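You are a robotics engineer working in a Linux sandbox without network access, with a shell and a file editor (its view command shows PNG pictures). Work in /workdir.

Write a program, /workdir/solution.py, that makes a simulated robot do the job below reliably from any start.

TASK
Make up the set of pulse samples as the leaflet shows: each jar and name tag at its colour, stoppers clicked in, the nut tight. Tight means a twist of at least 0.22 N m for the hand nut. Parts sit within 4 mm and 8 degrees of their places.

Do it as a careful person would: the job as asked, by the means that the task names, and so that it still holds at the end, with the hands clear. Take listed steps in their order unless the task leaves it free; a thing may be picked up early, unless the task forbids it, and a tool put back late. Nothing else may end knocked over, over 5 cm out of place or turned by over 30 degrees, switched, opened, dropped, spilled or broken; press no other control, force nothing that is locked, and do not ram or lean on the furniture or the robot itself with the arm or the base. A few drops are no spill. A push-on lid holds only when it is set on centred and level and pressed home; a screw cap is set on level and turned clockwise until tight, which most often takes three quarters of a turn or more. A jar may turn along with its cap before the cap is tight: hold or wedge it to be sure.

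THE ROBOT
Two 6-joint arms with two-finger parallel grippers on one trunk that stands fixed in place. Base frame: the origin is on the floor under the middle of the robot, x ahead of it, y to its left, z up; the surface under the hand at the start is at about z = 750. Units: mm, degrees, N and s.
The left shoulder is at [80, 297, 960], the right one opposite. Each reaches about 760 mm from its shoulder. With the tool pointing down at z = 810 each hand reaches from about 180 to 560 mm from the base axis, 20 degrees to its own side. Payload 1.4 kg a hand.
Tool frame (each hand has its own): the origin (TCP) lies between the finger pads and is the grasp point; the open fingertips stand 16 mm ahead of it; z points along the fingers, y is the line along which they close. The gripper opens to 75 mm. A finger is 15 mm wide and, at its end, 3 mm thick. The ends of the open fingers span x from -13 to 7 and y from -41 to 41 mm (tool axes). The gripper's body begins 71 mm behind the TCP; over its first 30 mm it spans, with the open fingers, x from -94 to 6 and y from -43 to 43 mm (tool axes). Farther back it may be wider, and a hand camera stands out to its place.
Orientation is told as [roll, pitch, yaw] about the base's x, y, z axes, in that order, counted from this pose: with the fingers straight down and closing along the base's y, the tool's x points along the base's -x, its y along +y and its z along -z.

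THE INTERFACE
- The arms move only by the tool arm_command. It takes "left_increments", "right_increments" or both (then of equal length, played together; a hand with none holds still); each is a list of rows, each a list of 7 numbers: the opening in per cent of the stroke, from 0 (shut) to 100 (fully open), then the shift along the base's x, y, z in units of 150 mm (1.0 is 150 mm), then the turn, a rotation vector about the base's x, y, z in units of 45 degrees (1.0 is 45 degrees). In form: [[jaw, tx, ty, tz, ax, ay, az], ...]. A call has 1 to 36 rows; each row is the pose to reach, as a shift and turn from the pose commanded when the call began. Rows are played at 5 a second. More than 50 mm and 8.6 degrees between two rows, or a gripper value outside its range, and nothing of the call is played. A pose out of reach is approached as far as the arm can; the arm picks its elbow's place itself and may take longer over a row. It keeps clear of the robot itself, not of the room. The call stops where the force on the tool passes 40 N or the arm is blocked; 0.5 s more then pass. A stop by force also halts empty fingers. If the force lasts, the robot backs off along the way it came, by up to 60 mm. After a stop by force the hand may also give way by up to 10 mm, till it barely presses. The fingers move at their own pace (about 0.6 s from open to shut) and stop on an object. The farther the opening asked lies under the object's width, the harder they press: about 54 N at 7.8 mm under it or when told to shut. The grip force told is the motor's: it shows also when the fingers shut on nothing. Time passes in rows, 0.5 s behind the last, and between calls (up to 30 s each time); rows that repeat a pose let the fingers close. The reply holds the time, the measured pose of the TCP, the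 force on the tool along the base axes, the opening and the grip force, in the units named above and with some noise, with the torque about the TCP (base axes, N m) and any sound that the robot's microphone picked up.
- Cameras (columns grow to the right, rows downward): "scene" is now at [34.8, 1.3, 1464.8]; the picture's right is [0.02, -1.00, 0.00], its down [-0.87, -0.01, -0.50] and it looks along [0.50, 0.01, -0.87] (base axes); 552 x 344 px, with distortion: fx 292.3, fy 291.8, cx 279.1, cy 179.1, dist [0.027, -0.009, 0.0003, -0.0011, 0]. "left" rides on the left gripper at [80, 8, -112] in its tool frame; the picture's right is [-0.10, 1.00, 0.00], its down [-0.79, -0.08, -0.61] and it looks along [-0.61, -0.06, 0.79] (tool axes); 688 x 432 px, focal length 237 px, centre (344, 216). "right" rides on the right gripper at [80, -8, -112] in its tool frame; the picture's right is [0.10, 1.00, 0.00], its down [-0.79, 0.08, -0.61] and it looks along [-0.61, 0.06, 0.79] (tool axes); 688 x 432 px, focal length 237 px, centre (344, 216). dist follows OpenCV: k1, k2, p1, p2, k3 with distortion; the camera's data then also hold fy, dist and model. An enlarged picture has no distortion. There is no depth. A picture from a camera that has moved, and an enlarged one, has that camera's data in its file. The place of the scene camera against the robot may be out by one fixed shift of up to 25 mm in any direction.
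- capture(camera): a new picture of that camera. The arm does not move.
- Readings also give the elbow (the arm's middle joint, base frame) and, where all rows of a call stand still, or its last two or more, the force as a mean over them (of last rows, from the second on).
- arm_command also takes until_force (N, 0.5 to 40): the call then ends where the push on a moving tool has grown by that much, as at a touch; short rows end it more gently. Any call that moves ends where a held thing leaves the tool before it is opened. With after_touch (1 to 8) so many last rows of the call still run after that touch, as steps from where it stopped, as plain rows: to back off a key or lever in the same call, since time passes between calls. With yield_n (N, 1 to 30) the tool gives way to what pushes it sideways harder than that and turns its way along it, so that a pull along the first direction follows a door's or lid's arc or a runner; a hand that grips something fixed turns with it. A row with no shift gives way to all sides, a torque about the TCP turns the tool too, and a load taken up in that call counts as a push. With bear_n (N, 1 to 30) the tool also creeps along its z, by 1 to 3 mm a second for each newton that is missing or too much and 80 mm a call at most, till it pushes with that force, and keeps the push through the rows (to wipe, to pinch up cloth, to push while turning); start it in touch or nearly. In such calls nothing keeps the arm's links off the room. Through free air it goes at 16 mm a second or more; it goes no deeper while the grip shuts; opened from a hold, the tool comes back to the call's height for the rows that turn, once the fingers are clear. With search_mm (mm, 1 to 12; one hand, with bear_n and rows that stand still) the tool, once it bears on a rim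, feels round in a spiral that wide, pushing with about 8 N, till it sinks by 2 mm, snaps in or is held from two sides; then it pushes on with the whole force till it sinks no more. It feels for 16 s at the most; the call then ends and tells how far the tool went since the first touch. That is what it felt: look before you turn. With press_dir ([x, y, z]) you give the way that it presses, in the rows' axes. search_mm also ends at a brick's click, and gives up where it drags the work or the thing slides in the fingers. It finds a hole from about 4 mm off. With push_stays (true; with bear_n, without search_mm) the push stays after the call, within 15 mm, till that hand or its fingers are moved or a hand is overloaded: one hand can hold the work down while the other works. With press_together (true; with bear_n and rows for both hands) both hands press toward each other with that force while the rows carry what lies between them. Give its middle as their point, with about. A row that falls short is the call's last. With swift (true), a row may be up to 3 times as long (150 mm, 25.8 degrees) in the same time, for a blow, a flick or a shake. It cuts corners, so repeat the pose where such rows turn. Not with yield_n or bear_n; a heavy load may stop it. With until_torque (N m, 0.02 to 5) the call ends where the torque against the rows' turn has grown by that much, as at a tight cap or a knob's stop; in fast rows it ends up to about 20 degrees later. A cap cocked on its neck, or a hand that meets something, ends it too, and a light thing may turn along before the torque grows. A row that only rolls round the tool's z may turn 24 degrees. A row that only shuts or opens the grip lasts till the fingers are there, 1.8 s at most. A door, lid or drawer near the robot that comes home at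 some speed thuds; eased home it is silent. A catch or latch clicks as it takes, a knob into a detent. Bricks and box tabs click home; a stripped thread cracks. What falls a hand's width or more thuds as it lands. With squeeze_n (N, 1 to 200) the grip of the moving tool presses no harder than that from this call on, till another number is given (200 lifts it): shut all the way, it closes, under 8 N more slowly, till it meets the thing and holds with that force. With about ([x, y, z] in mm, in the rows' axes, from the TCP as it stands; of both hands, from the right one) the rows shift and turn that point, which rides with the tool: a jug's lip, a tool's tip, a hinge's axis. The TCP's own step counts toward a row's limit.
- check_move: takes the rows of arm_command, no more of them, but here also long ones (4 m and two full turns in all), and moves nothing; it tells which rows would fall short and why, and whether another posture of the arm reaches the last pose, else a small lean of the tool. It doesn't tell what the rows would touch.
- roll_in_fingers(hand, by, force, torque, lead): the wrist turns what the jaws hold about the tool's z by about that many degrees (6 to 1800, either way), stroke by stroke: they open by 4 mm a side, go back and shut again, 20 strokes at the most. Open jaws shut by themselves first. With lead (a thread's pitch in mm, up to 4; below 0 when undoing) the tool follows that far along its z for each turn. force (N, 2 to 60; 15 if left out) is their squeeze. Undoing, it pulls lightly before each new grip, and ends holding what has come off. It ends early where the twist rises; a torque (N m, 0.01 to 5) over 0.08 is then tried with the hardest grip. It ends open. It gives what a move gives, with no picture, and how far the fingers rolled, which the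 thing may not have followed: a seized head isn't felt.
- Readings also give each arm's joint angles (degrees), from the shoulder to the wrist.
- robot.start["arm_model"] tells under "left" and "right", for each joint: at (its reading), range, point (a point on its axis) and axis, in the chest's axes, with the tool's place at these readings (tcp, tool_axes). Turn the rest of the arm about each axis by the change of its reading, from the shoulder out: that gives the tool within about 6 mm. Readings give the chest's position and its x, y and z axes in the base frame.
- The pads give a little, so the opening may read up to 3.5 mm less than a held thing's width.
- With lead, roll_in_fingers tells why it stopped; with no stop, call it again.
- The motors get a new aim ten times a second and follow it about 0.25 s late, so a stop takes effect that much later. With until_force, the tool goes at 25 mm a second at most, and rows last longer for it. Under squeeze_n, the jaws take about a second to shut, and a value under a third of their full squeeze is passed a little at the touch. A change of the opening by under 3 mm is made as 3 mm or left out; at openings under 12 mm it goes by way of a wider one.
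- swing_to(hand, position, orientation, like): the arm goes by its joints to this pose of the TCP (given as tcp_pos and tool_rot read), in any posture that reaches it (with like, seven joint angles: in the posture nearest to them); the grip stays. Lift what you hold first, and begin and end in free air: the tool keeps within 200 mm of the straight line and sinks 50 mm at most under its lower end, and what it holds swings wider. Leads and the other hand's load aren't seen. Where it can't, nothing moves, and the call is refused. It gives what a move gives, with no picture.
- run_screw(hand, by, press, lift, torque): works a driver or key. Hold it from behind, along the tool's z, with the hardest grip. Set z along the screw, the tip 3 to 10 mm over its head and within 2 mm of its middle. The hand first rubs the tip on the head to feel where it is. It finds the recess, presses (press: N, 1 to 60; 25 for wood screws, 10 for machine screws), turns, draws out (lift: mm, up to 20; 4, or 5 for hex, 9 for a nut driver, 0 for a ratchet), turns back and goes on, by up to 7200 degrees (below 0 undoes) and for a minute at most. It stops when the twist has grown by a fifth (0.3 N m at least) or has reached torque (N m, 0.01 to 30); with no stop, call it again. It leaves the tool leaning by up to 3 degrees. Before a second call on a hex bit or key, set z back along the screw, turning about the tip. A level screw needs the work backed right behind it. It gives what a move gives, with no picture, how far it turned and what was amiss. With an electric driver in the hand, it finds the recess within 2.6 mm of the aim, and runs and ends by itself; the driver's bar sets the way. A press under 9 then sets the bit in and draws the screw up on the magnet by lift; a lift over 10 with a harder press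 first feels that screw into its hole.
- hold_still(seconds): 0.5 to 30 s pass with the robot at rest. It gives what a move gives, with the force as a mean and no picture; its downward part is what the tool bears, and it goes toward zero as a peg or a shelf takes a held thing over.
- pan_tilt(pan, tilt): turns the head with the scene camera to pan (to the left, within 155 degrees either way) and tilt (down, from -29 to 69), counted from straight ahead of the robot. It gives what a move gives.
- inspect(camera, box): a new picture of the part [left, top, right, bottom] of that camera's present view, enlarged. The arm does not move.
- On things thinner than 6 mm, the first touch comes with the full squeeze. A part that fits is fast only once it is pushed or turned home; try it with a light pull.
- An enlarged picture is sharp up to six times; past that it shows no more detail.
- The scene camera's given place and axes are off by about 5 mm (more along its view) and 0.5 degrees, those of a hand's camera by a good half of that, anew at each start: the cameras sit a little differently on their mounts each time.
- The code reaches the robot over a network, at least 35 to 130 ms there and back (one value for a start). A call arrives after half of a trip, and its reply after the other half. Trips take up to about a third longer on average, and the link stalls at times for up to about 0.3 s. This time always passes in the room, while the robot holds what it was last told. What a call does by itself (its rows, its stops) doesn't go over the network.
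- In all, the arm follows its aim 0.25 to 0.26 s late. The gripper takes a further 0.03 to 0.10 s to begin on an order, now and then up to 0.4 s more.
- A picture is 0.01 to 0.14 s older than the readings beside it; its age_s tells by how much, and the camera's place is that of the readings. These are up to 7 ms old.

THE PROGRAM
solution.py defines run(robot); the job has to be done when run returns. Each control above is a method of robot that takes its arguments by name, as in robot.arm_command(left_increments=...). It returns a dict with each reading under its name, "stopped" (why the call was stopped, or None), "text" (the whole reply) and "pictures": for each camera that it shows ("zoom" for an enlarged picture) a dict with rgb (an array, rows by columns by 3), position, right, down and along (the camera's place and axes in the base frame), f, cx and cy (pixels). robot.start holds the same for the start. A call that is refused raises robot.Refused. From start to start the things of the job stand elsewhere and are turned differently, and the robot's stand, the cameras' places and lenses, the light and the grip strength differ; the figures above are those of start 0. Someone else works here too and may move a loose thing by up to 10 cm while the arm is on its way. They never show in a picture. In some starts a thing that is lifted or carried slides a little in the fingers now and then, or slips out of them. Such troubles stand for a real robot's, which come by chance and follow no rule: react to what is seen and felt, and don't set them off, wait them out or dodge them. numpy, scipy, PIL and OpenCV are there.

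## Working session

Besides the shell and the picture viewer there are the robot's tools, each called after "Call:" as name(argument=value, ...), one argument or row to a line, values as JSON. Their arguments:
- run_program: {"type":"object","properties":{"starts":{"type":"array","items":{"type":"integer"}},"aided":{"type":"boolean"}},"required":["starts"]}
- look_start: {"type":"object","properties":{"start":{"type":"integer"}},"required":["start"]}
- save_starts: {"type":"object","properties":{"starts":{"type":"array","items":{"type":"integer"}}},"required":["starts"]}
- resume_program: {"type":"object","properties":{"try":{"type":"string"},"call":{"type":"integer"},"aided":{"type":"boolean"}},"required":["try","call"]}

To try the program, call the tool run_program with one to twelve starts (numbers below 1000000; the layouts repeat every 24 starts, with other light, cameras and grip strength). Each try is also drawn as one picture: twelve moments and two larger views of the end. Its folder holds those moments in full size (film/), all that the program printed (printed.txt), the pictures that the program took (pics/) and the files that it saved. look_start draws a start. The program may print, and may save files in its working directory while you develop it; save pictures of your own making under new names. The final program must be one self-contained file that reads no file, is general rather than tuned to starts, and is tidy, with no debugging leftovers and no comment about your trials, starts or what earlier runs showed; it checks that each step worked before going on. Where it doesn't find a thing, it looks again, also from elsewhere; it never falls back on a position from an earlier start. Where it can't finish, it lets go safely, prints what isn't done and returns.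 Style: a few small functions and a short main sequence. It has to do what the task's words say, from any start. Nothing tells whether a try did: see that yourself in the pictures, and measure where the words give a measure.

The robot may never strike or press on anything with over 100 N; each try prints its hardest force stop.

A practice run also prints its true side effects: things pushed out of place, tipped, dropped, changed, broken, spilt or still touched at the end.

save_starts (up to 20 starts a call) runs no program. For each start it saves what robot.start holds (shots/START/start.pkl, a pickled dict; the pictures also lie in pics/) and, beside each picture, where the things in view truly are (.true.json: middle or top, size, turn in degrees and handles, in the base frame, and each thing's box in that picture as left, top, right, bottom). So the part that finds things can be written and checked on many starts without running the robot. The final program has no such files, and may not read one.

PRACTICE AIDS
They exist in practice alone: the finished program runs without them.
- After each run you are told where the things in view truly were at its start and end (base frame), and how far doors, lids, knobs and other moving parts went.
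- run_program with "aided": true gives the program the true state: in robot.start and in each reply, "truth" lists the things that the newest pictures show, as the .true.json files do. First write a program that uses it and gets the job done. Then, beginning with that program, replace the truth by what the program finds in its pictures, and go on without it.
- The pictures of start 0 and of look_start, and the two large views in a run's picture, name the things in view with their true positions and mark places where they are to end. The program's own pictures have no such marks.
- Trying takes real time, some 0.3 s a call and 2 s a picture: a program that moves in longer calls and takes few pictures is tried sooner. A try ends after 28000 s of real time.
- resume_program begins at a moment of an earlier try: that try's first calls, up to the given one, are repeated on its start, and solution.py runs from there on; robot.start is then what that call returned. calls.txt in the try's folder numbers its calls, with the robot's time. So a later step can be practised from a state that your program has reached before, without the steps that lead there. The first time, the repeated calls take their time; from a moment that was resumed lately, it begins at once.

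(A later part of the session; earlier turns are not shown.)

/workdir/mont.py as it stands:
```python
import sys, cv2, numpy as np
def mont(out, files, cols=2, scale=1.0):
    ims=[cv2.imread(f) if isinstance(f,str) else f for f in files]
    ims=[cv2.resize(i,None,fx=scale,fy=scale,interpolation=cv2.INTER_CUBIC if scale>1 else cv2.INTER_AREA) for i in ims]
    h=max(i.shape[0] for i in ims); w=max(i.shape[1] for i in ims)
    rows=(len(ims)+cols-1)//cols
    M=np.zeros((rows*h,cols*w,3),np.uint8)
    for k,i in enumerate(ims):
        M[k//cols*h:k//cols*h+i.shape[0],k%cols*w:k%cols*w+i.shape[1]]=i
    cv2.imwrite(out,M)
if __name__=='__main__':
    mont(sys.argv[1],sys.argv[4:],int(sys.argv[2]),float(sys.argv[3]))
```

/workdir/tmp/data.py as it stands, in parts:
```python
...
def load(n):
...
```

```bash
cd /workdir && cat solution.py && echo ------- && cat tmp/sol_018.py && echo ------ && cat dev.py && cat build.sh
```

```text
import sys,os; sys.path.insert(0,'/workdir')
from dev import *
def rel(arm,held,mouth):
    e=gap(mouth,arm.tool()@held)[:3]; h=arm.heading(mouth[:3,3]); return at(yaw=-h)[:3,:3]@e
def dip(arm,held,mouth,depth):
    turn,slope=arm.dip(arm.joints)
    command=arm.bearing(arm.joints+turn*(over(arm,held,mouth)+depth))+np.sign(turn)*arm.friction.mean(0)
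    command[3:]=arm.aim[3:]
    arm.play([arm.aim+(command-arm.aim)*min(k/7,1) for k in range(2,11)])
def raster(arm,held,mouth,amp,sweep):
    J=arm.chain(arm.joints)[1]; here=arm.tool()@held; turn,slope=arm.dip(arm.joints)
    sh=J[:3,3:]+np.cross(J[3:,3:].T,here[:3,3]-arm.tool()[:3,3]).T
    h=arm.heading(mouth[:3,3]); fw=np.array([np.cos(h),np.sin(h),0])
    per=fw@(sh[:,0]+slope*sh[2,0]); F=arm.friction.mean(0); c0=arm.aim.copy(); rows=[]
    for k in range(34):
        d4=sweep/per*k/33; c=c0.copy()+turn*sh[2,0]*d4
        c[3]+=d4+np.sign(per)*F[3]*min(k/3,1); c[4]+=(1 if (k+1)//2%2 else -1)*(F[4]+amp/np.linalg.norm(sh[:,1])); rows.append(c)
    c=c.copy(); c[4]=c0[4]
    arm.play(rows+[c,c])
def trial(b,arm,p,held,goal,off,how):
    mouth=raised(goal,p.entry); h=arm.heading(mouth[:3,3]); t0=LOG[-1][3].get('time')
    o=np.array(off,float)+([-3,0] if how.startswith('raster') else 0)
    m=at(*(at(yaw=h)[:2,:2]@o))@mouth
    arm.move(hover(arm,held,m),pace=6); arm.trim(m,held,0.7,angle=3 if p.round else 0.7)
    dip(arm,held,mouth,5); a=rel(arm,held,mouth); txt=''
    if a[2]>-2.5:
        if how=='builtin':
            rep=arm.robot.arm_command(**{arm.name+'_increments':[[0,0,0,0,0,0,0]]*4},bear_n=5,search_mm=6,press_dir=[0,0,-1]); arm.note(rep)
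            txt=str(rep['stopped'])+str({k:v for k,v in rep.items() if k not in arm.robot.start and k not in('pictures','text','stopped') and 'allow' not in k})+str(rep[arm.name+'_force'])
            c=rel(arm,held,mouth)
            arm.aim=arm.joints; arm.move(raised(arm.tool(),28),pace=6); arm.swing(raised(arm.tool(),5))
        elif how=='rock': arm.rock(arm.aim,arm.WRIST,4.5,30)
        elif how=='raster5': raster(arm,held,mouth,5,8)
        elif how=='raster8': raster(arm,held,mouth,8,10)
    if how!='builtin' or a[2]<=-2.5:
        c=rel(arm,held,mouth); arm.move(raised(arm.tool(),6-over(arm,held,mouth)),pace=5,hold=1)
    DEBUG('RES',how,off,'touch',a,'end',c,'IN' if c[2]<-2.5 else '--',txt)
def ready(b,p):
    arm,grip,start,goal=plan(b,p)
    DEBUG('RES',p.name,arm.name,'tilt',round(np.degrees(np.arccos(-grip[2,2]))),start[:3,3],'->',goal[:3,3])
    held=pick(b,arm,p,grip,start)
    travel(b,arm,hover(arm,held,raised(goal,p.entry)),p,p.width,held)
    held,aim=take_aim(b,arm,p,held,goal)
    return arm,held,goal,aim
@guarded
def run(robot):
    n=int(os.getcwd().split('start')[-1])
    b=Bench(robot); b.survey(); L,R=b.arms
    calibrate(L,b.tray)
    if n==48:
        calibrate(R,b.tray); p=b.jars[5]
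        arm,held,goal,aim=ready(b,p); mouth=raised(aim,p.entry)
        for k in range(4):
            arm.move(hover(arm,held,mouth),pace=6); arm.trim(mouth,held,0.6); dip(arm,held,mouth,5)
            if over(arm,held,mouth)>-2.5: arm.rock(arm.aim,arm.WRIST,4.5,30)
            dip(arm,held,mouth,16); DEBUG('RES jar',rel(arm,held,mouth))
            if over(arm,held,mouth)<-9: break
            arm.move(raised(arm.tool(),10),pace=5,hold=1)
        let_go(arm,p); p.pose=goal
        far=lambda a,w: np.hypot(*(w[:2,3]-a.points[0,:2]))
        ps=sorted([p.pose for p in b.stoppers],key=lambda w:far(R,w))
        for p,w in zip(b.stoppers[::-1],ps): p.pose=w
    p={0:b.jars[1],24:b.jars[5],48:b.stoppers[5],72:b.tags[2]}[n]
    arm,held,goal,aim=ready(b,p)
    trial(b,arm,p,held,aim,(0,0),'rock')
    for off in ((3,0),(-3,0),(0,3),(-2.2,-2.2)):
        for how in ('rock','raster5','raster8','builtin'):
            trial(b,arm,p,held,aim,off,how)
            if how=='builtin':
                arm.move(hover(arm,held,raised(aim,p.entry)),pace=6); held,aim=take_aim(b,arm,p,held,goal)
-------
import sys; sys.path.insert(0,'/workdir')
from dev import *
def move_part(b,p):
    for k in range(3):
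        arm,grip,start,goal=plan(b,p)
        DEBUG(p.name,arm.name,'tilt',round(np.degrees(np.arccos(-grip[2,2]))),start[:3,3],'->',goal[:3,3],'t',LOG[-1][3].get('time'))
        held=pick(b,arm,p,grip,start); put(b,arm,p,held,goal)
        if np.linalg.norm(gap(goal,b.tray@p.home)[:3])<1: p.done=True; break
@guarded
def run(robot):
    b=Bench(robot); b.survey()
    for a in b.arms: calibrate(a,b.tray)
    L,R=b.arms
    far=lambda a,w: np.hypot(*(w[:2,3]-a.points[0,:2]))
    ps=sorted([p.pose for p in b.stoppers],key=lambda w:far(R,w))
    for p,w in zip(b.stoppers[::-1],ps): p.pose=w
    for p in sorted(b.jars,key=lambda p:far(L,p.pose))+b.stoppers[::-1]+b.tags:
        try: move_part(b,p)
        except Trouble as e:
            print(p.name,e); DEBUG('TROUBLE',e)
            for a in b.arms:
                if not a.parked: a.load=0; a.open_to(60); a.park()
    for a in b.arms: a.park()
    b.head.look(b.tray[:3,3],2.6)
------
"""Dev harness: logs replies and draws every fit."""
import sys,pickle,time,cv2,numpy as np
import core
from core import *
from mont import mont
np.set_printoptions(precision=2,suppress=True,linewidth=200)
_f=[None]
def DEBUG(*a):
    if _f[0] is None: _f[0]=open('log.txt','w')
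    print(*a,file=_f[0],flush=True)
core.DEBUG=DEBUG
LOG=[]; SHOTS=[]; FITS=[]; N=[0]
class Spy:
    def __init__(s,r): s.r=r; s.start=r.start; s.Refused=r.Refused; s.arms=[]
    def __getattr__(s,n):
        f=getattr(s.r,n)
        def g(**k):
            N[0]+=1
            rep=f(**k)
            LOG.append((N[0],n,k,{a:b for a,b in rep.items() if a not in('pictures','truth')}))
            t=rep.get('text','')
            snd=[l for l in t.splitlines() if 'sound' in l.lower() or 'heard' in l.lower()]
            if rep.get('stopped') or snd: DEBUG(f'   [{N[0]}] {n} stopped={rep.get("stopped")} {snd}')
            return rep
        return g
def overlay(v,p,w,held,text,size=300):
    mm={'Jar':44,'Stopper':28,'Nut':28,'Tag':34,'Bar':110}.get(type(p).__name__,30)
    im=v.lens['rgb'][...,::-1]
    c=v.pixels(apply(w,(0,0,p.height/2))); s=v.scale(w[:3,3]); k=size/(2*mm*s)
    M=np.array([[k,0,size/2-k*c[0]],[0,k,size/2-k*c[1]]]); o=cv2.warpAffine(im,M,(size,size),flags=cv2.INTER_CUBIC)
    o=np.clip(o*(220/max(np.percentile(o,99),60)),0,255).astype(np.uint8)
    px,n,seen=drawn(v,p.outline(apply(inverse(w),v.eye),True,held),w)
    for q,ok in zip(px*k+M[:,2],seen):
        if ok and np.abs(q).max()<2000: cv2.circle(o,tuple(int(round(x*8)) for x in q),5,(255,0,255),-1,cv2.LINE_AA,3)
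    cv2.putText(o,text,(2,12),0,0.42,(0,255,255),1,cv2.LINE_AA); return o
_locate=Part.locate
def locate(self,view,g,spread,poses,held=False):
    w,s=_locate(self,view,g,spread,poses,held)
    d=inverse(g)@w
    DEBUG(f'   [{N[0]}] {"held" if held else "see"} {self.name}: {s:.2f} d{d[:3,3]} r{rotvec(d)/DEG}')
    SHOTS.append(overlay(view,self,w,held,f'{N[0]} {s:.2f} {d[:3,3].round(1)}'))
    lens={a:b for a,b in view.lens.items() if a!='rgb'}
    FITS.append(dict(n=N[0],cls=type(self).__name__,colour=self.colour,lens=lens,png=cv2.imencode('.png',view.lens['rgb'])[1],camera=view.camera,tool=view.tool,opening=view.opening,
                     balance=(view.image-log_colour(view.lens)).mean((0,1)),guess=g,where=w,held=held,score=s,spread=spread))
    return w,s
Part.locate=locate
def finish(bench=None):
    for i in range(0,len(SHOTS),24): mont(f'fits{i//24}.png',SHOTS[i:i+24],6,1)
    pickle.dump((LOG,FITS),open('log.pkl','wb'))
def guarded(job):
    def run(robot):
        robot=Spy(robot); t=time.time()
        try: job(robot)
        finally: finish(); print(f'real {time.time()-t:.0f}s calls {N[0]}')
    return run
#!/bin/bash
cd /workdir; cat src/*.py > core.py
```

View /workdir/start0/pics/000_scene.png

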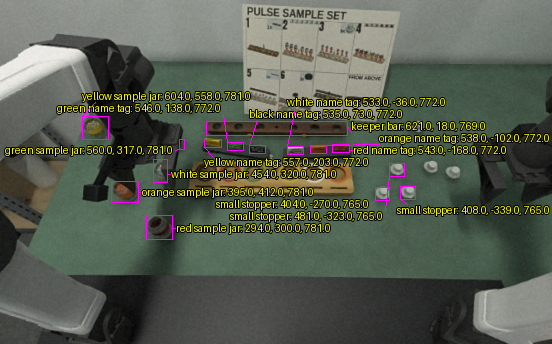

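```bash
cd /workdir && ls && ls runs && ls runs/001*/ runs/001*/pics runs/002*/pics | head -60; ls tmp
```

```text
__pycache__
build.sh
core.py
dev.py
kin.py
mont.py
pics
runs
shots
solution.py
src
start0
tmp
vis.py
003_start0
004_start0
005_start0
006_start0
007_start0
008_start0
009_start0
009_start13
010_start24
010_start25
010_start26
010_start27
010_start28
010_start29
010_start30
010_start31
010_start32
010_start33
010_start34
010_start35
011_start36
011_start37
011_start38
011_start39
011_start40
011_start41
011_start42
011_start43
011_start44
011_start45
011_start46
011_start47
012_start0
013_start0
014_start0
015_start0
016_start0
016_start5
017_start0
017_start5
018_start0
018_start12
018_start5
018_start6
019_start0
019_start12
019_start5
019_start6
020_start0
020_start24
020_start48
020_start72
Jar.png
Stopper.png
Tag.png
Z.pkl
a.png
a.py
all.png
arms.pkl
b.png
bun.pkl
bun.py
bun2.pkl
bun2.py
bun3.py
cal.py
cal2.py
cal3.py
cal4.py
cal5.py
collect1.py
collect2.py
data.py
dims.py
fits.pkl
fits.py
log8.pkl
m.png
o.png
obs.pkl
plantest.py
pr.py
pr2.py
r12.py
r12b.py
r12c.py
r18.py
s0.png
s13.png
show_survey.py
sol_012.py
sol_018.py
statea.pkl
stateb.pkl
t1.py
t10.py
t2.py
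t3.py
t4.py
t5.py
t6.py
t7.py
t8.py
t9.pyls: cannot access 'runs/001*/': No such file or directory
ls: cannot access 'runs/001*/pics': No such file or directory
ls: cannot access 'runs/002*/pics': No such file or directory
```

```bash
cd /workdir && ls pics runs/003_start0 runs/003_start0/pics | head -80
```

```text
pics:

runs/003_start0:
calls.txt
film
film.png
pics
printed.txt
solution.py

runs/003_start0/pics:
000_left.json
000_left.png
000_right.json
000_right.png
000_scene.json
000_scene.png
001_zoom.json
001_zoom.png
002_zoom.json
002_zoom.png
003_zoom.json
003_zoom.png
004_zoom.json
004_zoom.png
005_zoom.json
005_zoom.png
006_zoom.json
006_zoom.png
007_zoom.json
007_zoom.png
008_zoom.json
008_zoom.png
009_zoom.json
009_zoom.png
010_zoom.json
010_zoom.png
```

View /workdir/runs/003_start0/pics/001_zoom.png

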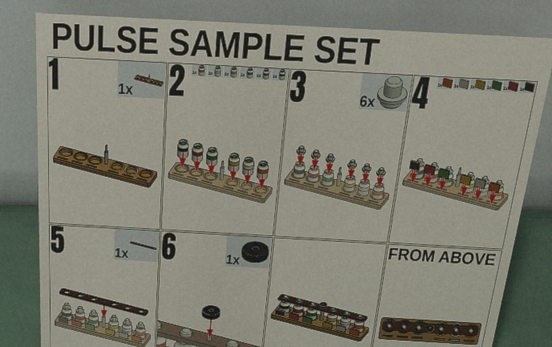

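```bash
cd /workdir && cat runs/003_start0/solution.py; cat mont.py; grep RES runs/020_start{0,24,48,72}/log.txt | cut -c1-220
```

```text
import numpy as np, cv2
def run(robot):
    for box in ([235,0,395,105],[240,0,320,55],[310,0,395,55],[240,45,320,105],[310,45,395,105],[180,105,370,205],[180,110,280,200],[270,110,370,200],[360,140,480,215],[70,105,200,250]):
        r=robot.inspect(camera="scene",box=box)
        p=r['pictures']['zoom']
        print(box,p['rgb'].shape,{k:v for k,v in p.items() if k!='rgb'})
    print(r['text'])
    print(robot.start.get('truth'))
import sys, cv2, numpy as np
def mont(out, files, cols=2, scale=1.0):
    ims=[cv2.imread(f) if isinstance(f,str) else f for f in files]
    ims=[cv2.resize(i,None,fx=scale,fy=scale,interpolation=cv2.INTER_CUBIC if scale>1 else cv2.INTER_AREA) for i in ims]
    h=max(i.shape[0] for i in ims); w=max(i.shape[1] for i in ims)
    rows=(len(ims)+cols-1)//cols
    M=np.zeros((rows*h,cols*w,3),np.uint8)
    for k,i in enumerate(ims):
        M[k//cols*h:k//cols*h+i.shape[0],k%cols*w:k%cols*w+i.shape[1]]=i
    cv2.imwrite(out,M)
if __name__=='__main__':
    mont(sys.argv[1],sys.argv[4:],int(sys.argv[2]),float(sys.argv[3]))
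runs/020_start0/log.txt:RES red jar left tilt 15 [288.23 297.53 750.02] -> [454.84 144.29 757.5 ]
runs/020_start0/log.txt:RES rock (0, 0) touch [-2.59  0.56 -2.64] end [-2.59  0.56 -2.64] IN 
runs/020_start0/log.txt:RES rock (3, 0) touch [ 1.75  0.07 -0.46] end [ 1.23  0.83 -3.63] IN 
runs/020_start0/log.txt:RES raster5 (3, 0) touch [ 0.11  0.74 -3.46] end [ 0.11  0.74 -3.46] IN 
runs/020_start0/log.txt:RES raster8 (3, 0) touch [-0.22 -0.16 -2.02] end [ 2.63  0.55 -5.02] IN 
runs/020_start0/log.txt:RES builtin (3, 0) touch [-0.34  1.18 -4.32] end [-0.34  1.18 -4.32] IN 
runs/020_start0/log.txt:RES rock (-3, 0) touch [-4.86  0.21 -1.32] end [-3.48  0.57 -2.68] IN 
runs/020_start0/log.txt:RES raster5 (-3, 0) touch [-5.67 -0.06 -0.96] end [-1.45  0.19 -4.45] IN 
runs/020_start0/log.txt:RES raster8 (-3, 0) touch [-7.08 -0.37 -1.3 ] end [-0.06  0.69 -4.75] IN 
runs/020_start0/log.txt:RES builtin (-3, 0) touch [-3.82  0.73 -2.02] end [ -0.65  -2.58 -12.68] IN None{'left_mean force': [-1.72, 0.67, 6.97], 'right_mean force': [-0.11, -0.33, -0.11], 'the left tool went since the fi
runs/020_start0/log.txt:RES rock (0, 3) touch [-0.18  2.57 -0.03] end [-0.82  0.91 -3.42] IN 
runs/020_start0/log.txt:RES raster5 (0, 3) touch [-0.77  3.8  -0.04] end [4.39 6.43 0.  ] -- 
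runs/020_start0/log.txt:RES raster8 (0, 3) touch [-3.23  2.91 -0.15] end [-1.5   3.28 -0.03] -- 
runs/020_start0/log.txt:RES builtin (0, 3) touch [-0.2   4.07  0.37] end [ 3.12  1.44 -0.03] -- None{'left_mean force': [-2.98, 0.7, 7.02], 'right_mean force': [0.04, -0.26, 0.08], 'the left tool went since the first tou
runs/020_start0/log.txt:RES rock (-2.2, -2.2) touch [-2.09 -0.76 -5.05] end [-2.09 -0.76 -5.05] IN 
runs/020_start0/log.txt:RES raster5 (-2.2, -2.2) touch [-5.85 -1.12  0.15] end [-4.81 -0.55  0.02] -- 
runs/020_start0/log.txt:RES raster8 (-2.2, -2.2) touch [-5.53 -2.7   0.74] end [ 1.5   0.5  -4.26] IN 
runs/020_start0/log.txt:RES builtin (-2.2, -2.2) touch [-2.01 -1.27 -1.19] end [ -0.14  -3.5  -11.08] IN None{'left_mean force': [-2.04, 0.93, 6.95], 'right_mean force': [-0.03, -0.1, -0.04], 'the left tool went since th
runs/020_start24/log.txt:RES orange jar left tilt 30 [397.28 422.37 750.01] -> [ 462.83 -141.36  757.5 ]
runs/020_start24/log.txt:RES rock (0, 0) touch [-1.49  0.62 -1.52] end [-2.78  0.91 -6.64] IN 
runs/020_start24/log.txt:RES rock (3, 0) touch [ 4.95 -0.37  0.57] end [ 8.73  1.64 -0.09] -- 
runs/020_start24/log.txt:RES raster5 (3, 0) touch [-1.21  1.02 -0.69] end [ 0.21  1.06 -5.96] IN 
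runs/020_start24/log.txt:RES raster8 (3, 0) touch [-0.07 -0.3  -0.31] end [ 1.32  2.35 -1.56] -- 
runs/020_start24/log.txt:RES builtin (3, 0) touch [ 7.47 -0.03 -0.15] end [14.42  2.52 -2.25] -- None{'left_mean force': [-0.76, 0.9, 6.23], 'right_mean force': [-0.13, -0.47, 0.01], 'the left tool went since the first t
runs/020_start24/log.txt:RES rock (-3, 0) touch [-2.13 -0.71  0.61] end [-2.71  0.63 -1.98] -- 
runs/020_start24/log.txt:RES raster5 (-3, 0) touch [-5.49 -0.08 -0.24] end [ 3.7  -1.84  0.26] -- 
runs/020_start24/log.txt:RES raster8 (-3, 0) touch [-6.4   0.4  -0.02] end [ 2.    0.87 -1.38] -- 
runs/020_start24/log.txt:RES builtin (-3, 0) touch [-3.69 -0.54  2.3 ] end [  1.12  -2.14 -12.03] IN None{'left_mean force': [-1.03, 1.72, 6.48], 'right_mean force': [-0.09, -0.25, -0.03], 'the left tool went since the f
runs/020_start24/log.txt:RES rock (0, 3) touch [0.79 2.53 2.47] end [5.85 4.92 1.01] -- 
runs/020_start24/log.txt:RES raster5 (0, 3) touch [-3.41  3.05  1.4 ] end [5.88 2.71 0.31] -- 
runs/020_start24/log.txt:RES raster8 (0, 3) touch [-3.43  3.75 -0.18] end [ 1.84  1.81 -4.04] IN 
runs/020_start24/log.txt:RES builtin (0, 3) touch [0.49 3.4  1.7 ] end [ -0.14   2.36 -11.05] IN stopped in row 4 (left hand): it sank and bears again, or is held from two sides; the commanded pose is now the measured on
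runs/020_start24/log.txt:RES rock (-2.2, -2.2) touch [-3.85 -2.18  0.21] end [-2.09 -0.73 -1.15] -- 
runs/020_start24/log.txt:RES raster5 (-2.2, -2.2) touch [-6.44 -1.94 -0.09] end [ 1.59  0.54 -3.1 ] IN 
runs/020_start24/log.txt:RES raster8 (-2.2, -2.2) touch [-3.97 -1.21  3.32] end [ 6.3  -2.58 -0.08] -- 
runs/020_start24/log.txt:RES builtin (-2.2, -2.2) touch [-2.39 -1.73  0.68] end [ -4.54   0.74 -11.48] IN None{'left_mean force': [0.95, -0.22, 6.13], 'right_mean force': [0.06, 0.0, -0.07], 'the left tool went since the
runs/020_start48/log.txt:RES orange jar left tilt 30 [403.28 412.14 750.01] -> [ 471.33 -151.48  757.5 ]
runs/020_start48/log.txt:RES jar [-2.62 -0.78 -9.89]
runs/020_start48/log.txt:RES stopper of the orange jar right tilt 15 [ 416.93 -269.99  749.97] -> [ 471.33 -151.48  810.5 ]
runs/020_start48/log.txt:RES rock (0, 0) touch [-1.45  0.16 -2.56] end [-1.45  0.16 -2.56] IN 
runs/020_start48/log.txt:RES rock (3, 0) touch [ 2.69 -0.36 -0.28] end [ 0.74 -0.05 -5.51] IN 
runs/020_start48/log.txt:RES raster5 (3, 0) touch [ 1.77  0.06 -2.83] end [ 1.77  0.06 -2.83] IN 
runs/020_start48/log.txt:RES raster8 (3, 0) touch [-1.61 -0.83 -1.28] end [ 5.79 -1.23 -5.13] IN 
runs/020_start48/log.txt:RES builtin (3, 0) touch [ 4.8   0.76 -0.18] end [ 0.55 -1.71 -7.45] IN stopped in row 4 (right hand): it sank and bears again, or is held from two sides; the commanded pose is now the measured o
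runs/020_start48/log.txt:RES rock (-3, 0) touch [-4.17 -0.03 -0.36] end [-4.3  -0.57 -6.14] IN 
runs/020_start48/log.txt:RES raster5 (-3, 0) touch [-6.55 -0.4  -0.11] end [-5.09  0.72 -0.35] -- 
runs/020_start48/log.txt:RES raster8 (-3, 0) touch [-6.34  0.98 -0.51] end [ 3.37  2.37 -4.3 ] IN 
runs/020_start48/log.txt:RES builtin (-3, 0) touch [-3.44  0.6  -1.39] end [-0.2  -1.86 -8.65] IN None{'left_mean force': [0.0, 0.03, 0.0], 'right_mean force': [-0.02, 0.47, 7.25], 'the right tool went since the first to
runs/020_start48/log.txt:RES rock (0, 3) touch [-0.03  3.22 -0.33] end [-0.49  2.15 -6.35] IN 
runs/020_start48/log.txt:RES raster5 (0, 3) touch [-4.15  2.97 -5.51] end [-4.15  2.97 -5.51] IN 
runs/020_start48/log.txt:RES raster8 (0, 3) touch [-3.57  3.04 -0.69] end [ 3.29  1.61 -5.38] IN 
runs/020_start48/log.txt:RES builtin (0, 3) touch [-1.69  2.56 -6.7 ] end [-1.69  2.56 -6.7 ] IN 
runs/020_start48/log.txt:RES rock (-2.2, -2.2) touch [-3.34 -1.6  -0.82] end [-1.19 -0.93 -4.25] IN 
runs/020_start48/log.txt:RES raster5 (-2.2, -2.2) touch [-6.11 -1.7  -0.59] end [ 2.99 -1.86 -0.86] -- 
runs/020_start48/log.txt:RES raster8 (-2.2, -2.2) touch [-6.51 -1.91 -0.91] end [ 3.   -2.09 -4.38] IN 
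runs/020_start48/log.txt:RES builtin (-2.2, -2.2) touch [-2.4  -1.34 -0.76] end [ 1.33 -0.76 -8.06] IN stopped in row 4 (right hand): it sank and bears again, or is held from two sides; the commanded pose is now the meas
runs/020_start72/log.txt:RES green name tag left tilt 20 [543.7  141.26 754.02] -> [412.93  82.43 757.5 ]
runs/020_start72/log.txt:RES rock (0, 0) touch [-0.63  0.27  0.11] end [-2.12  1.2  -5.01] IN 
runs/020_start72/log.txt:RES rock (3, 0) touch [4.04 0.99 0.57] end [8.7  3.38 0.54] -- 
runs/020_start72/log.txt:RES raster5 (3, 0) touch [-1.75  0.77 -2.7 ] end [-1.75  0.77 -2.7 ] IN 
runs/020_start72/log.txt:RES raster8 (3, 0) touch [1.53 0.76 0.5 ] end [13.64  4.12  0.73] -- 
runs/020_start72/log.txt:RES builtin (3, 0) touch [2.43 0.26 0.72] end [ 5.79 -5.44  0.44] -- None{'left_mean force': [-1.83, 1.05, 7.64], 'right_mean force': [-0.21, -0.74, -0.08], 'the left tool went since the first to
runs/020_start72/log.txt:RES rock (-3, 0) touch [-3.16 -1.21  0.67] end [-1.73 -0.81 -5.02] IN 
runs/020_start72/log.txt:RES raster5 (-3, 0) touch [-6.36 -0.31  0.79] end [-1.85  1.93  0.58] -- 
runs/020_start72/log.txt:RES raster8 (-3, 0) touch [-6.68 -0.93  0.84] end [-2.56  2.78  0.62] -- 
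runs/020_start72/log.txt:RES builtin (-3, 0) touch [-3.85 -0.05  1.  ] end [-1.06 -4.51 -7.04] IN None{'left_mean force': [-2.08, 0.78, 7.61], 'right_mean force': [-0.09, -0.28, -0.06], 'the left tool went since the firs
runs/020_start72/log.txt:RES rock (0, 3) touch [-1.04  2.7   0.3 ] end [-1.67 -0.69 -5.55] IN 
runs/020_start72/log.txt:RES raster5 (0, 3) touch [-3.91  3.57 -0.36] end [-2.86  3.13 -0.58] -- 
runs/020_start72/log.txt:RES raster8 (0, 3) touch [-4.6  2.4 -0.5] end [-3.09  3.6  -0.59] -- 
runs/020_start72/log.txt:RES builtin (0, 3) touch [-1.32  3.45 -0.08] end [ 1.59 -1.12 -0.16] -- None{'left_mean force': [-1.74, 0.69, 7.63], 'right_mean force': [-0.06, -0.06, -0.15], 'the left tool went since the first
runs/020_start72/log.txt:RES rock (-2.2, -2.2) touch [-3.1  -2.52  0.81] end [ 1.96 -3.25  0.96] -- 
runs/020_start72/log.txt:RES raster5 (-2.2, -2.2) touch [-4.36 -0.32  1.07] end [-0.17 -0.12 -6.75] IN 
runs/020_start72/log.txt:RES raster8 (-2.2, -2.2) touch [-5.59 -2.16  0.91] end [ 0.13 -0.27 -5.2 ] IN 
runs/020_start72/log.txt:RES builtin (-2.2, -2.2) touch [-3.04 -1.59  1.  ] end [ -0.84   1.47 -10.13] IN stopped in row 4 (left hand): it sank and bears again, or is held from two sides; the commanded pose is now the me
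```

```bash
cd /workdir && grep -E "tilt|dipped|rocked|lowered|pressed|rests|TROUBLE|heard|sound" runs/018_start0/log.txt | cut -c1-170 | head -120
```

```text
red jar left tilt 15 [287.86 297.16 750.01] -> [454.73 144.24 757.5 ] t 86.2
   dipped [-3.34  1.89 -3.23] [-2.36  1.49]
   lowered [-3.22  0.68  9.07]
   pressed [-3.07  1.11  9.29]
TROUBLE the red jar is not where it was
orange jar left tilt 30 [387.52 409.61 750.01] -> [ 455.97 -153.75  757.5 ] t 134.9
   dipped [ 0.23  1.13 -4.84] [0.88 0.34]
   lowered [ 0.3  -0.84  5.85]
   pressed [0.05 2.59 0.52]
   rests [1.55 3.87 0.56]
white jar left tilt 20 [446.32 317.9  750.02] -> [455.69 -87.75 757.5 ] t None
   dipped [-0.42  0.5  -5.8 ] [ 0.54 -0.48]
   lowered [ 0.58  0.86 -1.07]
   pressed [ 1.42 -0.95  2.81]
TROUBLE the white jar is not where it was
green jar left tilt 15 [553.06 314.84 750.03] -> [455.    78.24 757.5 ] t 233.5
   dipped [-1.39  0.61 -1.43] [-1.03  0.4 ]
   rocked [-0.93  1.32 -6.15]
   lowered [ 0.77 -1.16 -0.23]
   pressed [ 0.74  0.56 -0.09]
   rests [1.51 2.2  0.17]
black jar left tilt 15 [553.82 393.72 750.06] -> [454.46 210.24 757.5 ] t None
   dipped [-1.79  1.2  -3.09] [-0.78  0.95]
   lowered [-0.4   0.64 -2.  ]
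   pressed [-0.09  1.04 -1.19]
   rests [-0.75  1.52  0.06]
yellow jar left tilt 30 [594.96 555.58 750.02] -> [455.42 -21.75 757.5 ] t None
   dipped [-0.99  1.71 -2.83] [-0.42  1.28]
   lowered [-1.67  1.13 -0.55]
   pressed [-0.79  1.78  0.13]
   rests [1.36 4.08 0.86]
stopper of the orange jar right tilt 15 [ 401.47 -272.12  749.94] -> [ 455.97 -153.75  810.5 ] t None
   dipped [-2.04 -0.6  -4.42] [-0.96 -0.22]
   lowered [-0.62 -0.65  2.87]
   pressed 8 [-0.47 -1.11  2.85] ["right joints allow a turn about the tool's z of"] 
   pressed 14 [-0.22 -1.97  2.72] ["right joints allow a turn about the tool's z of"] 
   [183] arm_command stopped=None ['heard: snap']
   pressed 20 [-0.37 -2.21  1.28] ["right joints allow a turn about the tool's z of", 'heard'] 
   pressed 26 [-0.1  -2.28  1.27] ["right joints allow a turn about the tool's z of"] 
   pressed 32 [ 0.32 -2.42  1.02] ["right joints allow a turn about the tool's z of"] 
   rests [ 1.96 -0.7  -0.24]
stopper of the white jar right tilt 15 [ 405.9  -341.42  749.96] -> [455.69 -87.75 810.5 ] t None
   dipped [-0.17 -1.02  1.35] [-0.44 -1.16]
   rocked [-0.23  0.39  1.23]
   rocked [ 2.73 -0.27 -5.77]
   lowered [2.23 1.21 2.81]
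   pressed 8 [2.82 0.58 2.93] ["right joints allow a turn about the tool's z of"] 
   pressed 14 [3.33 0.16 2.73] ["right joints allow a turn about the tool's z of"] 
   [205] arm_command stopped=None ['heard: snap']
   pressed 20 [3.16 0.17 1.54] ["right joints allow a turn about the tool's z of", 'heard'] 
   pressed 26 [3.59 0.33 1.77] ["right joints allow a turn about the tool's z of"] 
   pressed 32 [ 3.93 -0.11  1.54] ["right joints allow a turn about the tool's z of"] 
   rests [ 2.55 -0.89  0.21]
stopper of the yellow jar right tilt 15 [ 478.   -324.86  749.96] -> [455.42 -21.75 810.5 ] t None
TROUBLE the stopper of the yellow jar is not in the hand
stopper of the green jar right tilt 25 [ 487.56 -422.2   749.97] -> [455.    78.24 810.5 ] t 505.9
TROUBLE the stopper of the green jar is not in the hand
stopper of the red jar right tilt 35 [ 468.98 -478.12  749.93] -> [454.73 144.24 810.5 ] t 530.3
TROUBLE the stopper of the red jar is not where it was
stopper of the black jar right tilt 44 [ 631.54 -415.4   749.96] -> [454.46 210.24 810.5 ] t 540.6
TROUBLE the stopper of the black jar is not where it was
black name tag left tilt 15 [528.88  71.66 753.97] -> [408.46 210.05 757.5 ] t 553.2
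TROUBLE the black name tag is not where it was
red name tag right tilt 35 [ 537.7  -168.74  753.98] -> [408.73 144.05 757.5 ] t 564.1
   dipped [-1.07 -1.67 -0.79] [-0.95 -1.51]
   rocked [ 0.86 -0.47 -5.7 ]
   lowered [ 1.96 -0.59  1.56]
   pressed [ 2.01 -0.56 -1.33]
   rests [ 0.36 -0.14  0.13]
green name tag left tilt 20 [539.15 136.46 753.98] -> [409.01  78.05 757.5 ] t None
   dipped [-0.85  1.89 -2.26] [-0.19  1.42]
   rocked [ 0.    1.87 -2.71]
   lowered [-0.45  0.84  8.73]
   pressed [ 0.45  1.46 10.33]
   rests [4.9  1.84 0.01]
yellow name tag left tilt 20 [549.84 201.92 753.98] -> [409.42 -21.95 757.5 ] t None
   dipped [-2.34  2.09 -4.74] [-1.33  1.11]
   lowered [-1.28  1.18  7.56]
   pressed [-1.38  1.09  8.52]
   rests [3.84 0.44 0.01]
white name tag right tilt 20 [527.4  -36.96 753.95] -> [409.69 -87.94 757.5 ] t None
TROUBLE the white name tag is not where it was
orange name tag right tilt 15 [ 531.99 -102.9   753.98] -> [ 409.97 -153.94  757.5 ] t 733.9
   dipped [25.9   6.6  18.51] [19.95  4.29]
   rocked [25.88  6.88 18.05]
   rocked [21.54  7.19 -3.32]
   lowered [21.41  7.32  9.49]
   pressed [21.88  7.29  9.63]
TROUBLE the orange name tag is not where it was
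```

```bash
cd /workdir && cat tmp/data.py tmp/plantest.py; tail -3 runs/018_start0/printed.txt; wc -l runs/018_start0/calls.txt; tail -2 runs/018_start0/calls.txt | cut -c1-200; ls runs/018_start0/pics | wc -l; nproc; python3 -c "
import pickle,numpy as np
s=pickle.load(open('shots/0/start.pkl','rb')) if __import__('os').path.exists('shots/0/start.pkl') else None
print(s['arm_model']['left']['range'] if s else __import__('os').listdir('shots'))"
```

```text
import sys,glob,pickle,cv2,numpy as np
sys.path.insert(0,'/workdir')
from core import *
from mont import mont
np.set_printoptions(precision=2,suppress=True,linewidth=200)
def load(n):
    f=glob.glob(f'/workdir/runs/01[01]_start{n}/survey.pkl')[0]
    tray,views,truth=pickle.load(open(f,'rb'))
    things={}
    for t in truth:
        if not t: continue
        for th in (t['things'] if isinstance(t,dict) else t):
            things[(th['name'],tuple(th['centre']))]=th
    return tray,[View(l,c,balance_of(views[0][0])) for l,c in views],list(things.values())
class Fake:
    def __init__(s,n=0): s.start=pickle.load(open(f'/workdir/shots/{n}/start.pkl','rb'))
def overlay(view,part,where,held=False,size=260,mm=50,text=''):
    im=view.lens['rgb'][...,::-1].copy()
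    c=view.pixels(apply(where,(0,0,part.height/2))); s=view.scale(where[:3,3]); k=size/(2*mm*s)
    M=np.array([[k,0,size/2-k*c[0]],[0,k,size/2-k*c[1]]]); out=cv2.warpAffine(im,M,(size,size),flags=cv2.INTER_CUBIC)
    px,n,seen=drawn(view,part.outline(apply(inverse(where),view.eye),held),where)
    for p,ok in zip(px*k+M[:,2],seen): cv2.circle(out,tuple(int(round(x*8)) for x in p),6,(255,0,255) if ok else (255,255,0),-1,cv2.LINE_AA,3)
    cv2.putText(out,text,(2,12),0,0.42,(255,255,255),1,cv2.LINE_AA)
    return out
def bench_of(n):
    tray,views,th=load(n); b=Bench(Fake(n%24)); b.tray=tray; b.read(views[0],views[1:]); return b,views,th
import core
_tt=core.table_top
def _t2(v):
    g=table_grid(0,4.0); return _tt(v)&~((g[...,0]<270)&(g[...,1]<-580))
core.table_top=_t2
def state(n):
    st=pickle.load(open('/workdir/tmp/state%s.pkl'%('a' if n<36 else 'b'),'rb'))[0][n]
    b=Bench(Fake(n%24)); b.tray,b.table,b.fixtures=st[:3]
    for p,w in zip(b.parts,st[3]): p.pose=w
    return b
def replay(run,n,name='left'):
    """(call, commanded joints, measured joints, wrench, reply) for each arm_command of an arm"""
    LOG,FITS=pickle.load(open(f'/workdir/runs/{run}/log.pkl','rb'))
    a=Arm(Fake(n%24),name); a.robot=None
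    import json
    cmd=a.chain(a.aim)[0]; out=[]
    for k,f,kw,rep in LOG:
        if f=='swing_to' and kw['hand']==name: cmd=from_angles(kw['position'],kw['orientation']); a.note(rep)
        if f=='arm_command' and name+'_increments' in kw:
            cmd=moved(cmd,np.array(kw[name+'_increments'][-1][1:])*np.repeat([150,45*DEG],3)); a.note(rep)
            qc=a.unchain(cmd,a.joints)[0]
            out.append((k,qc,a.joints.copy(),np.r_[rep[name+'_force'],rep[name+'_wrist_torque']],a.chain(a.joints)[1],rep,kw))
            if rep['stopped']: cmd=a.chain(a.joints)[0]
    return out,FITS
def view_of(f):
    lens=dict(f['lens'],rgb=cv2.imdecode(f['png'],1)); return View(lens,f['camera'],f['balance'],f['tool'],f['opening'])
from data import *
import time
for n in map(int,sys.argv[1:]):
    b=state(n); t0=time.time(); out=[]
    L,R=b.arms
    far=lambda a,w: np.hypot(*(w[:2,3]-a.points[0,:2]))
    ps=sorted([p.pose for p in b.stoppers],key=lambda w:far(R,w))
    for p,w in zip(b.stoppers[::-1],ps): p.pose=w
    for p in sorted(b.jars,key=lambda p:far(L,p.pose))+b.stoppers[::-1]+b.tags+[b.bar,b.nut]:
        s=p.name[0] if not isinstance(p,Stopper) else 's'
        for k in range(3):
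            try: arm,grip,st,goal=plan(b,p)
            except Trouble: s+='!FAIL'; p.pose=b.tray@p.home; break
            pts=gripper_points(p.width+2*p.play); sol=b.solids(p)
            cl=[]
            for w in (st,goal):
                d=distances(sol,apply(w@grip,pts)).min(0); d=np.sort(d)
                cl.append(d[int(w is goal and p is b.nut)])
            tilt=np.degrees(np.arccos(-grip[2,2]))
            s+=f' {arm.name[0].upper()}{tilt:.0f}'+(f'({cl[0]:.0f},{cl[1]:.0f})' if min(cl)<4 else '')
            if p is b.bar: s+=f' lean{np.degrees(np.arcsin(abs(grip[2,1]))):.0f} y{(grip@at(z=PAD))[1,3]:.0f} tab{apply(st@grip,pts)[:,2].min()-TABLE:.1f}'
            p.pose=goal
            if np.linalg.norm(gap(goal,b.tray@p.home)[:3])<1: break
        out.append(s)
    print(n,'|'.join(out),f'{time.time()-t0:.0f}s',flush=True)
white name tag the white name tag is not where it was
orange name tag the orange name tag is not where it was
real 1091s calls 353
353 runs/018_start0/calls.txt
352 802.0 s swing_to
353 802.1 s inspect
160
2
[[-148.0, 173.0], [-88.0, 118.0], [0.0, 0.0], [2.0, 175.0], [-88.0, 88.0], [2.0, 178.0], [-118.0, 118.0]]
```

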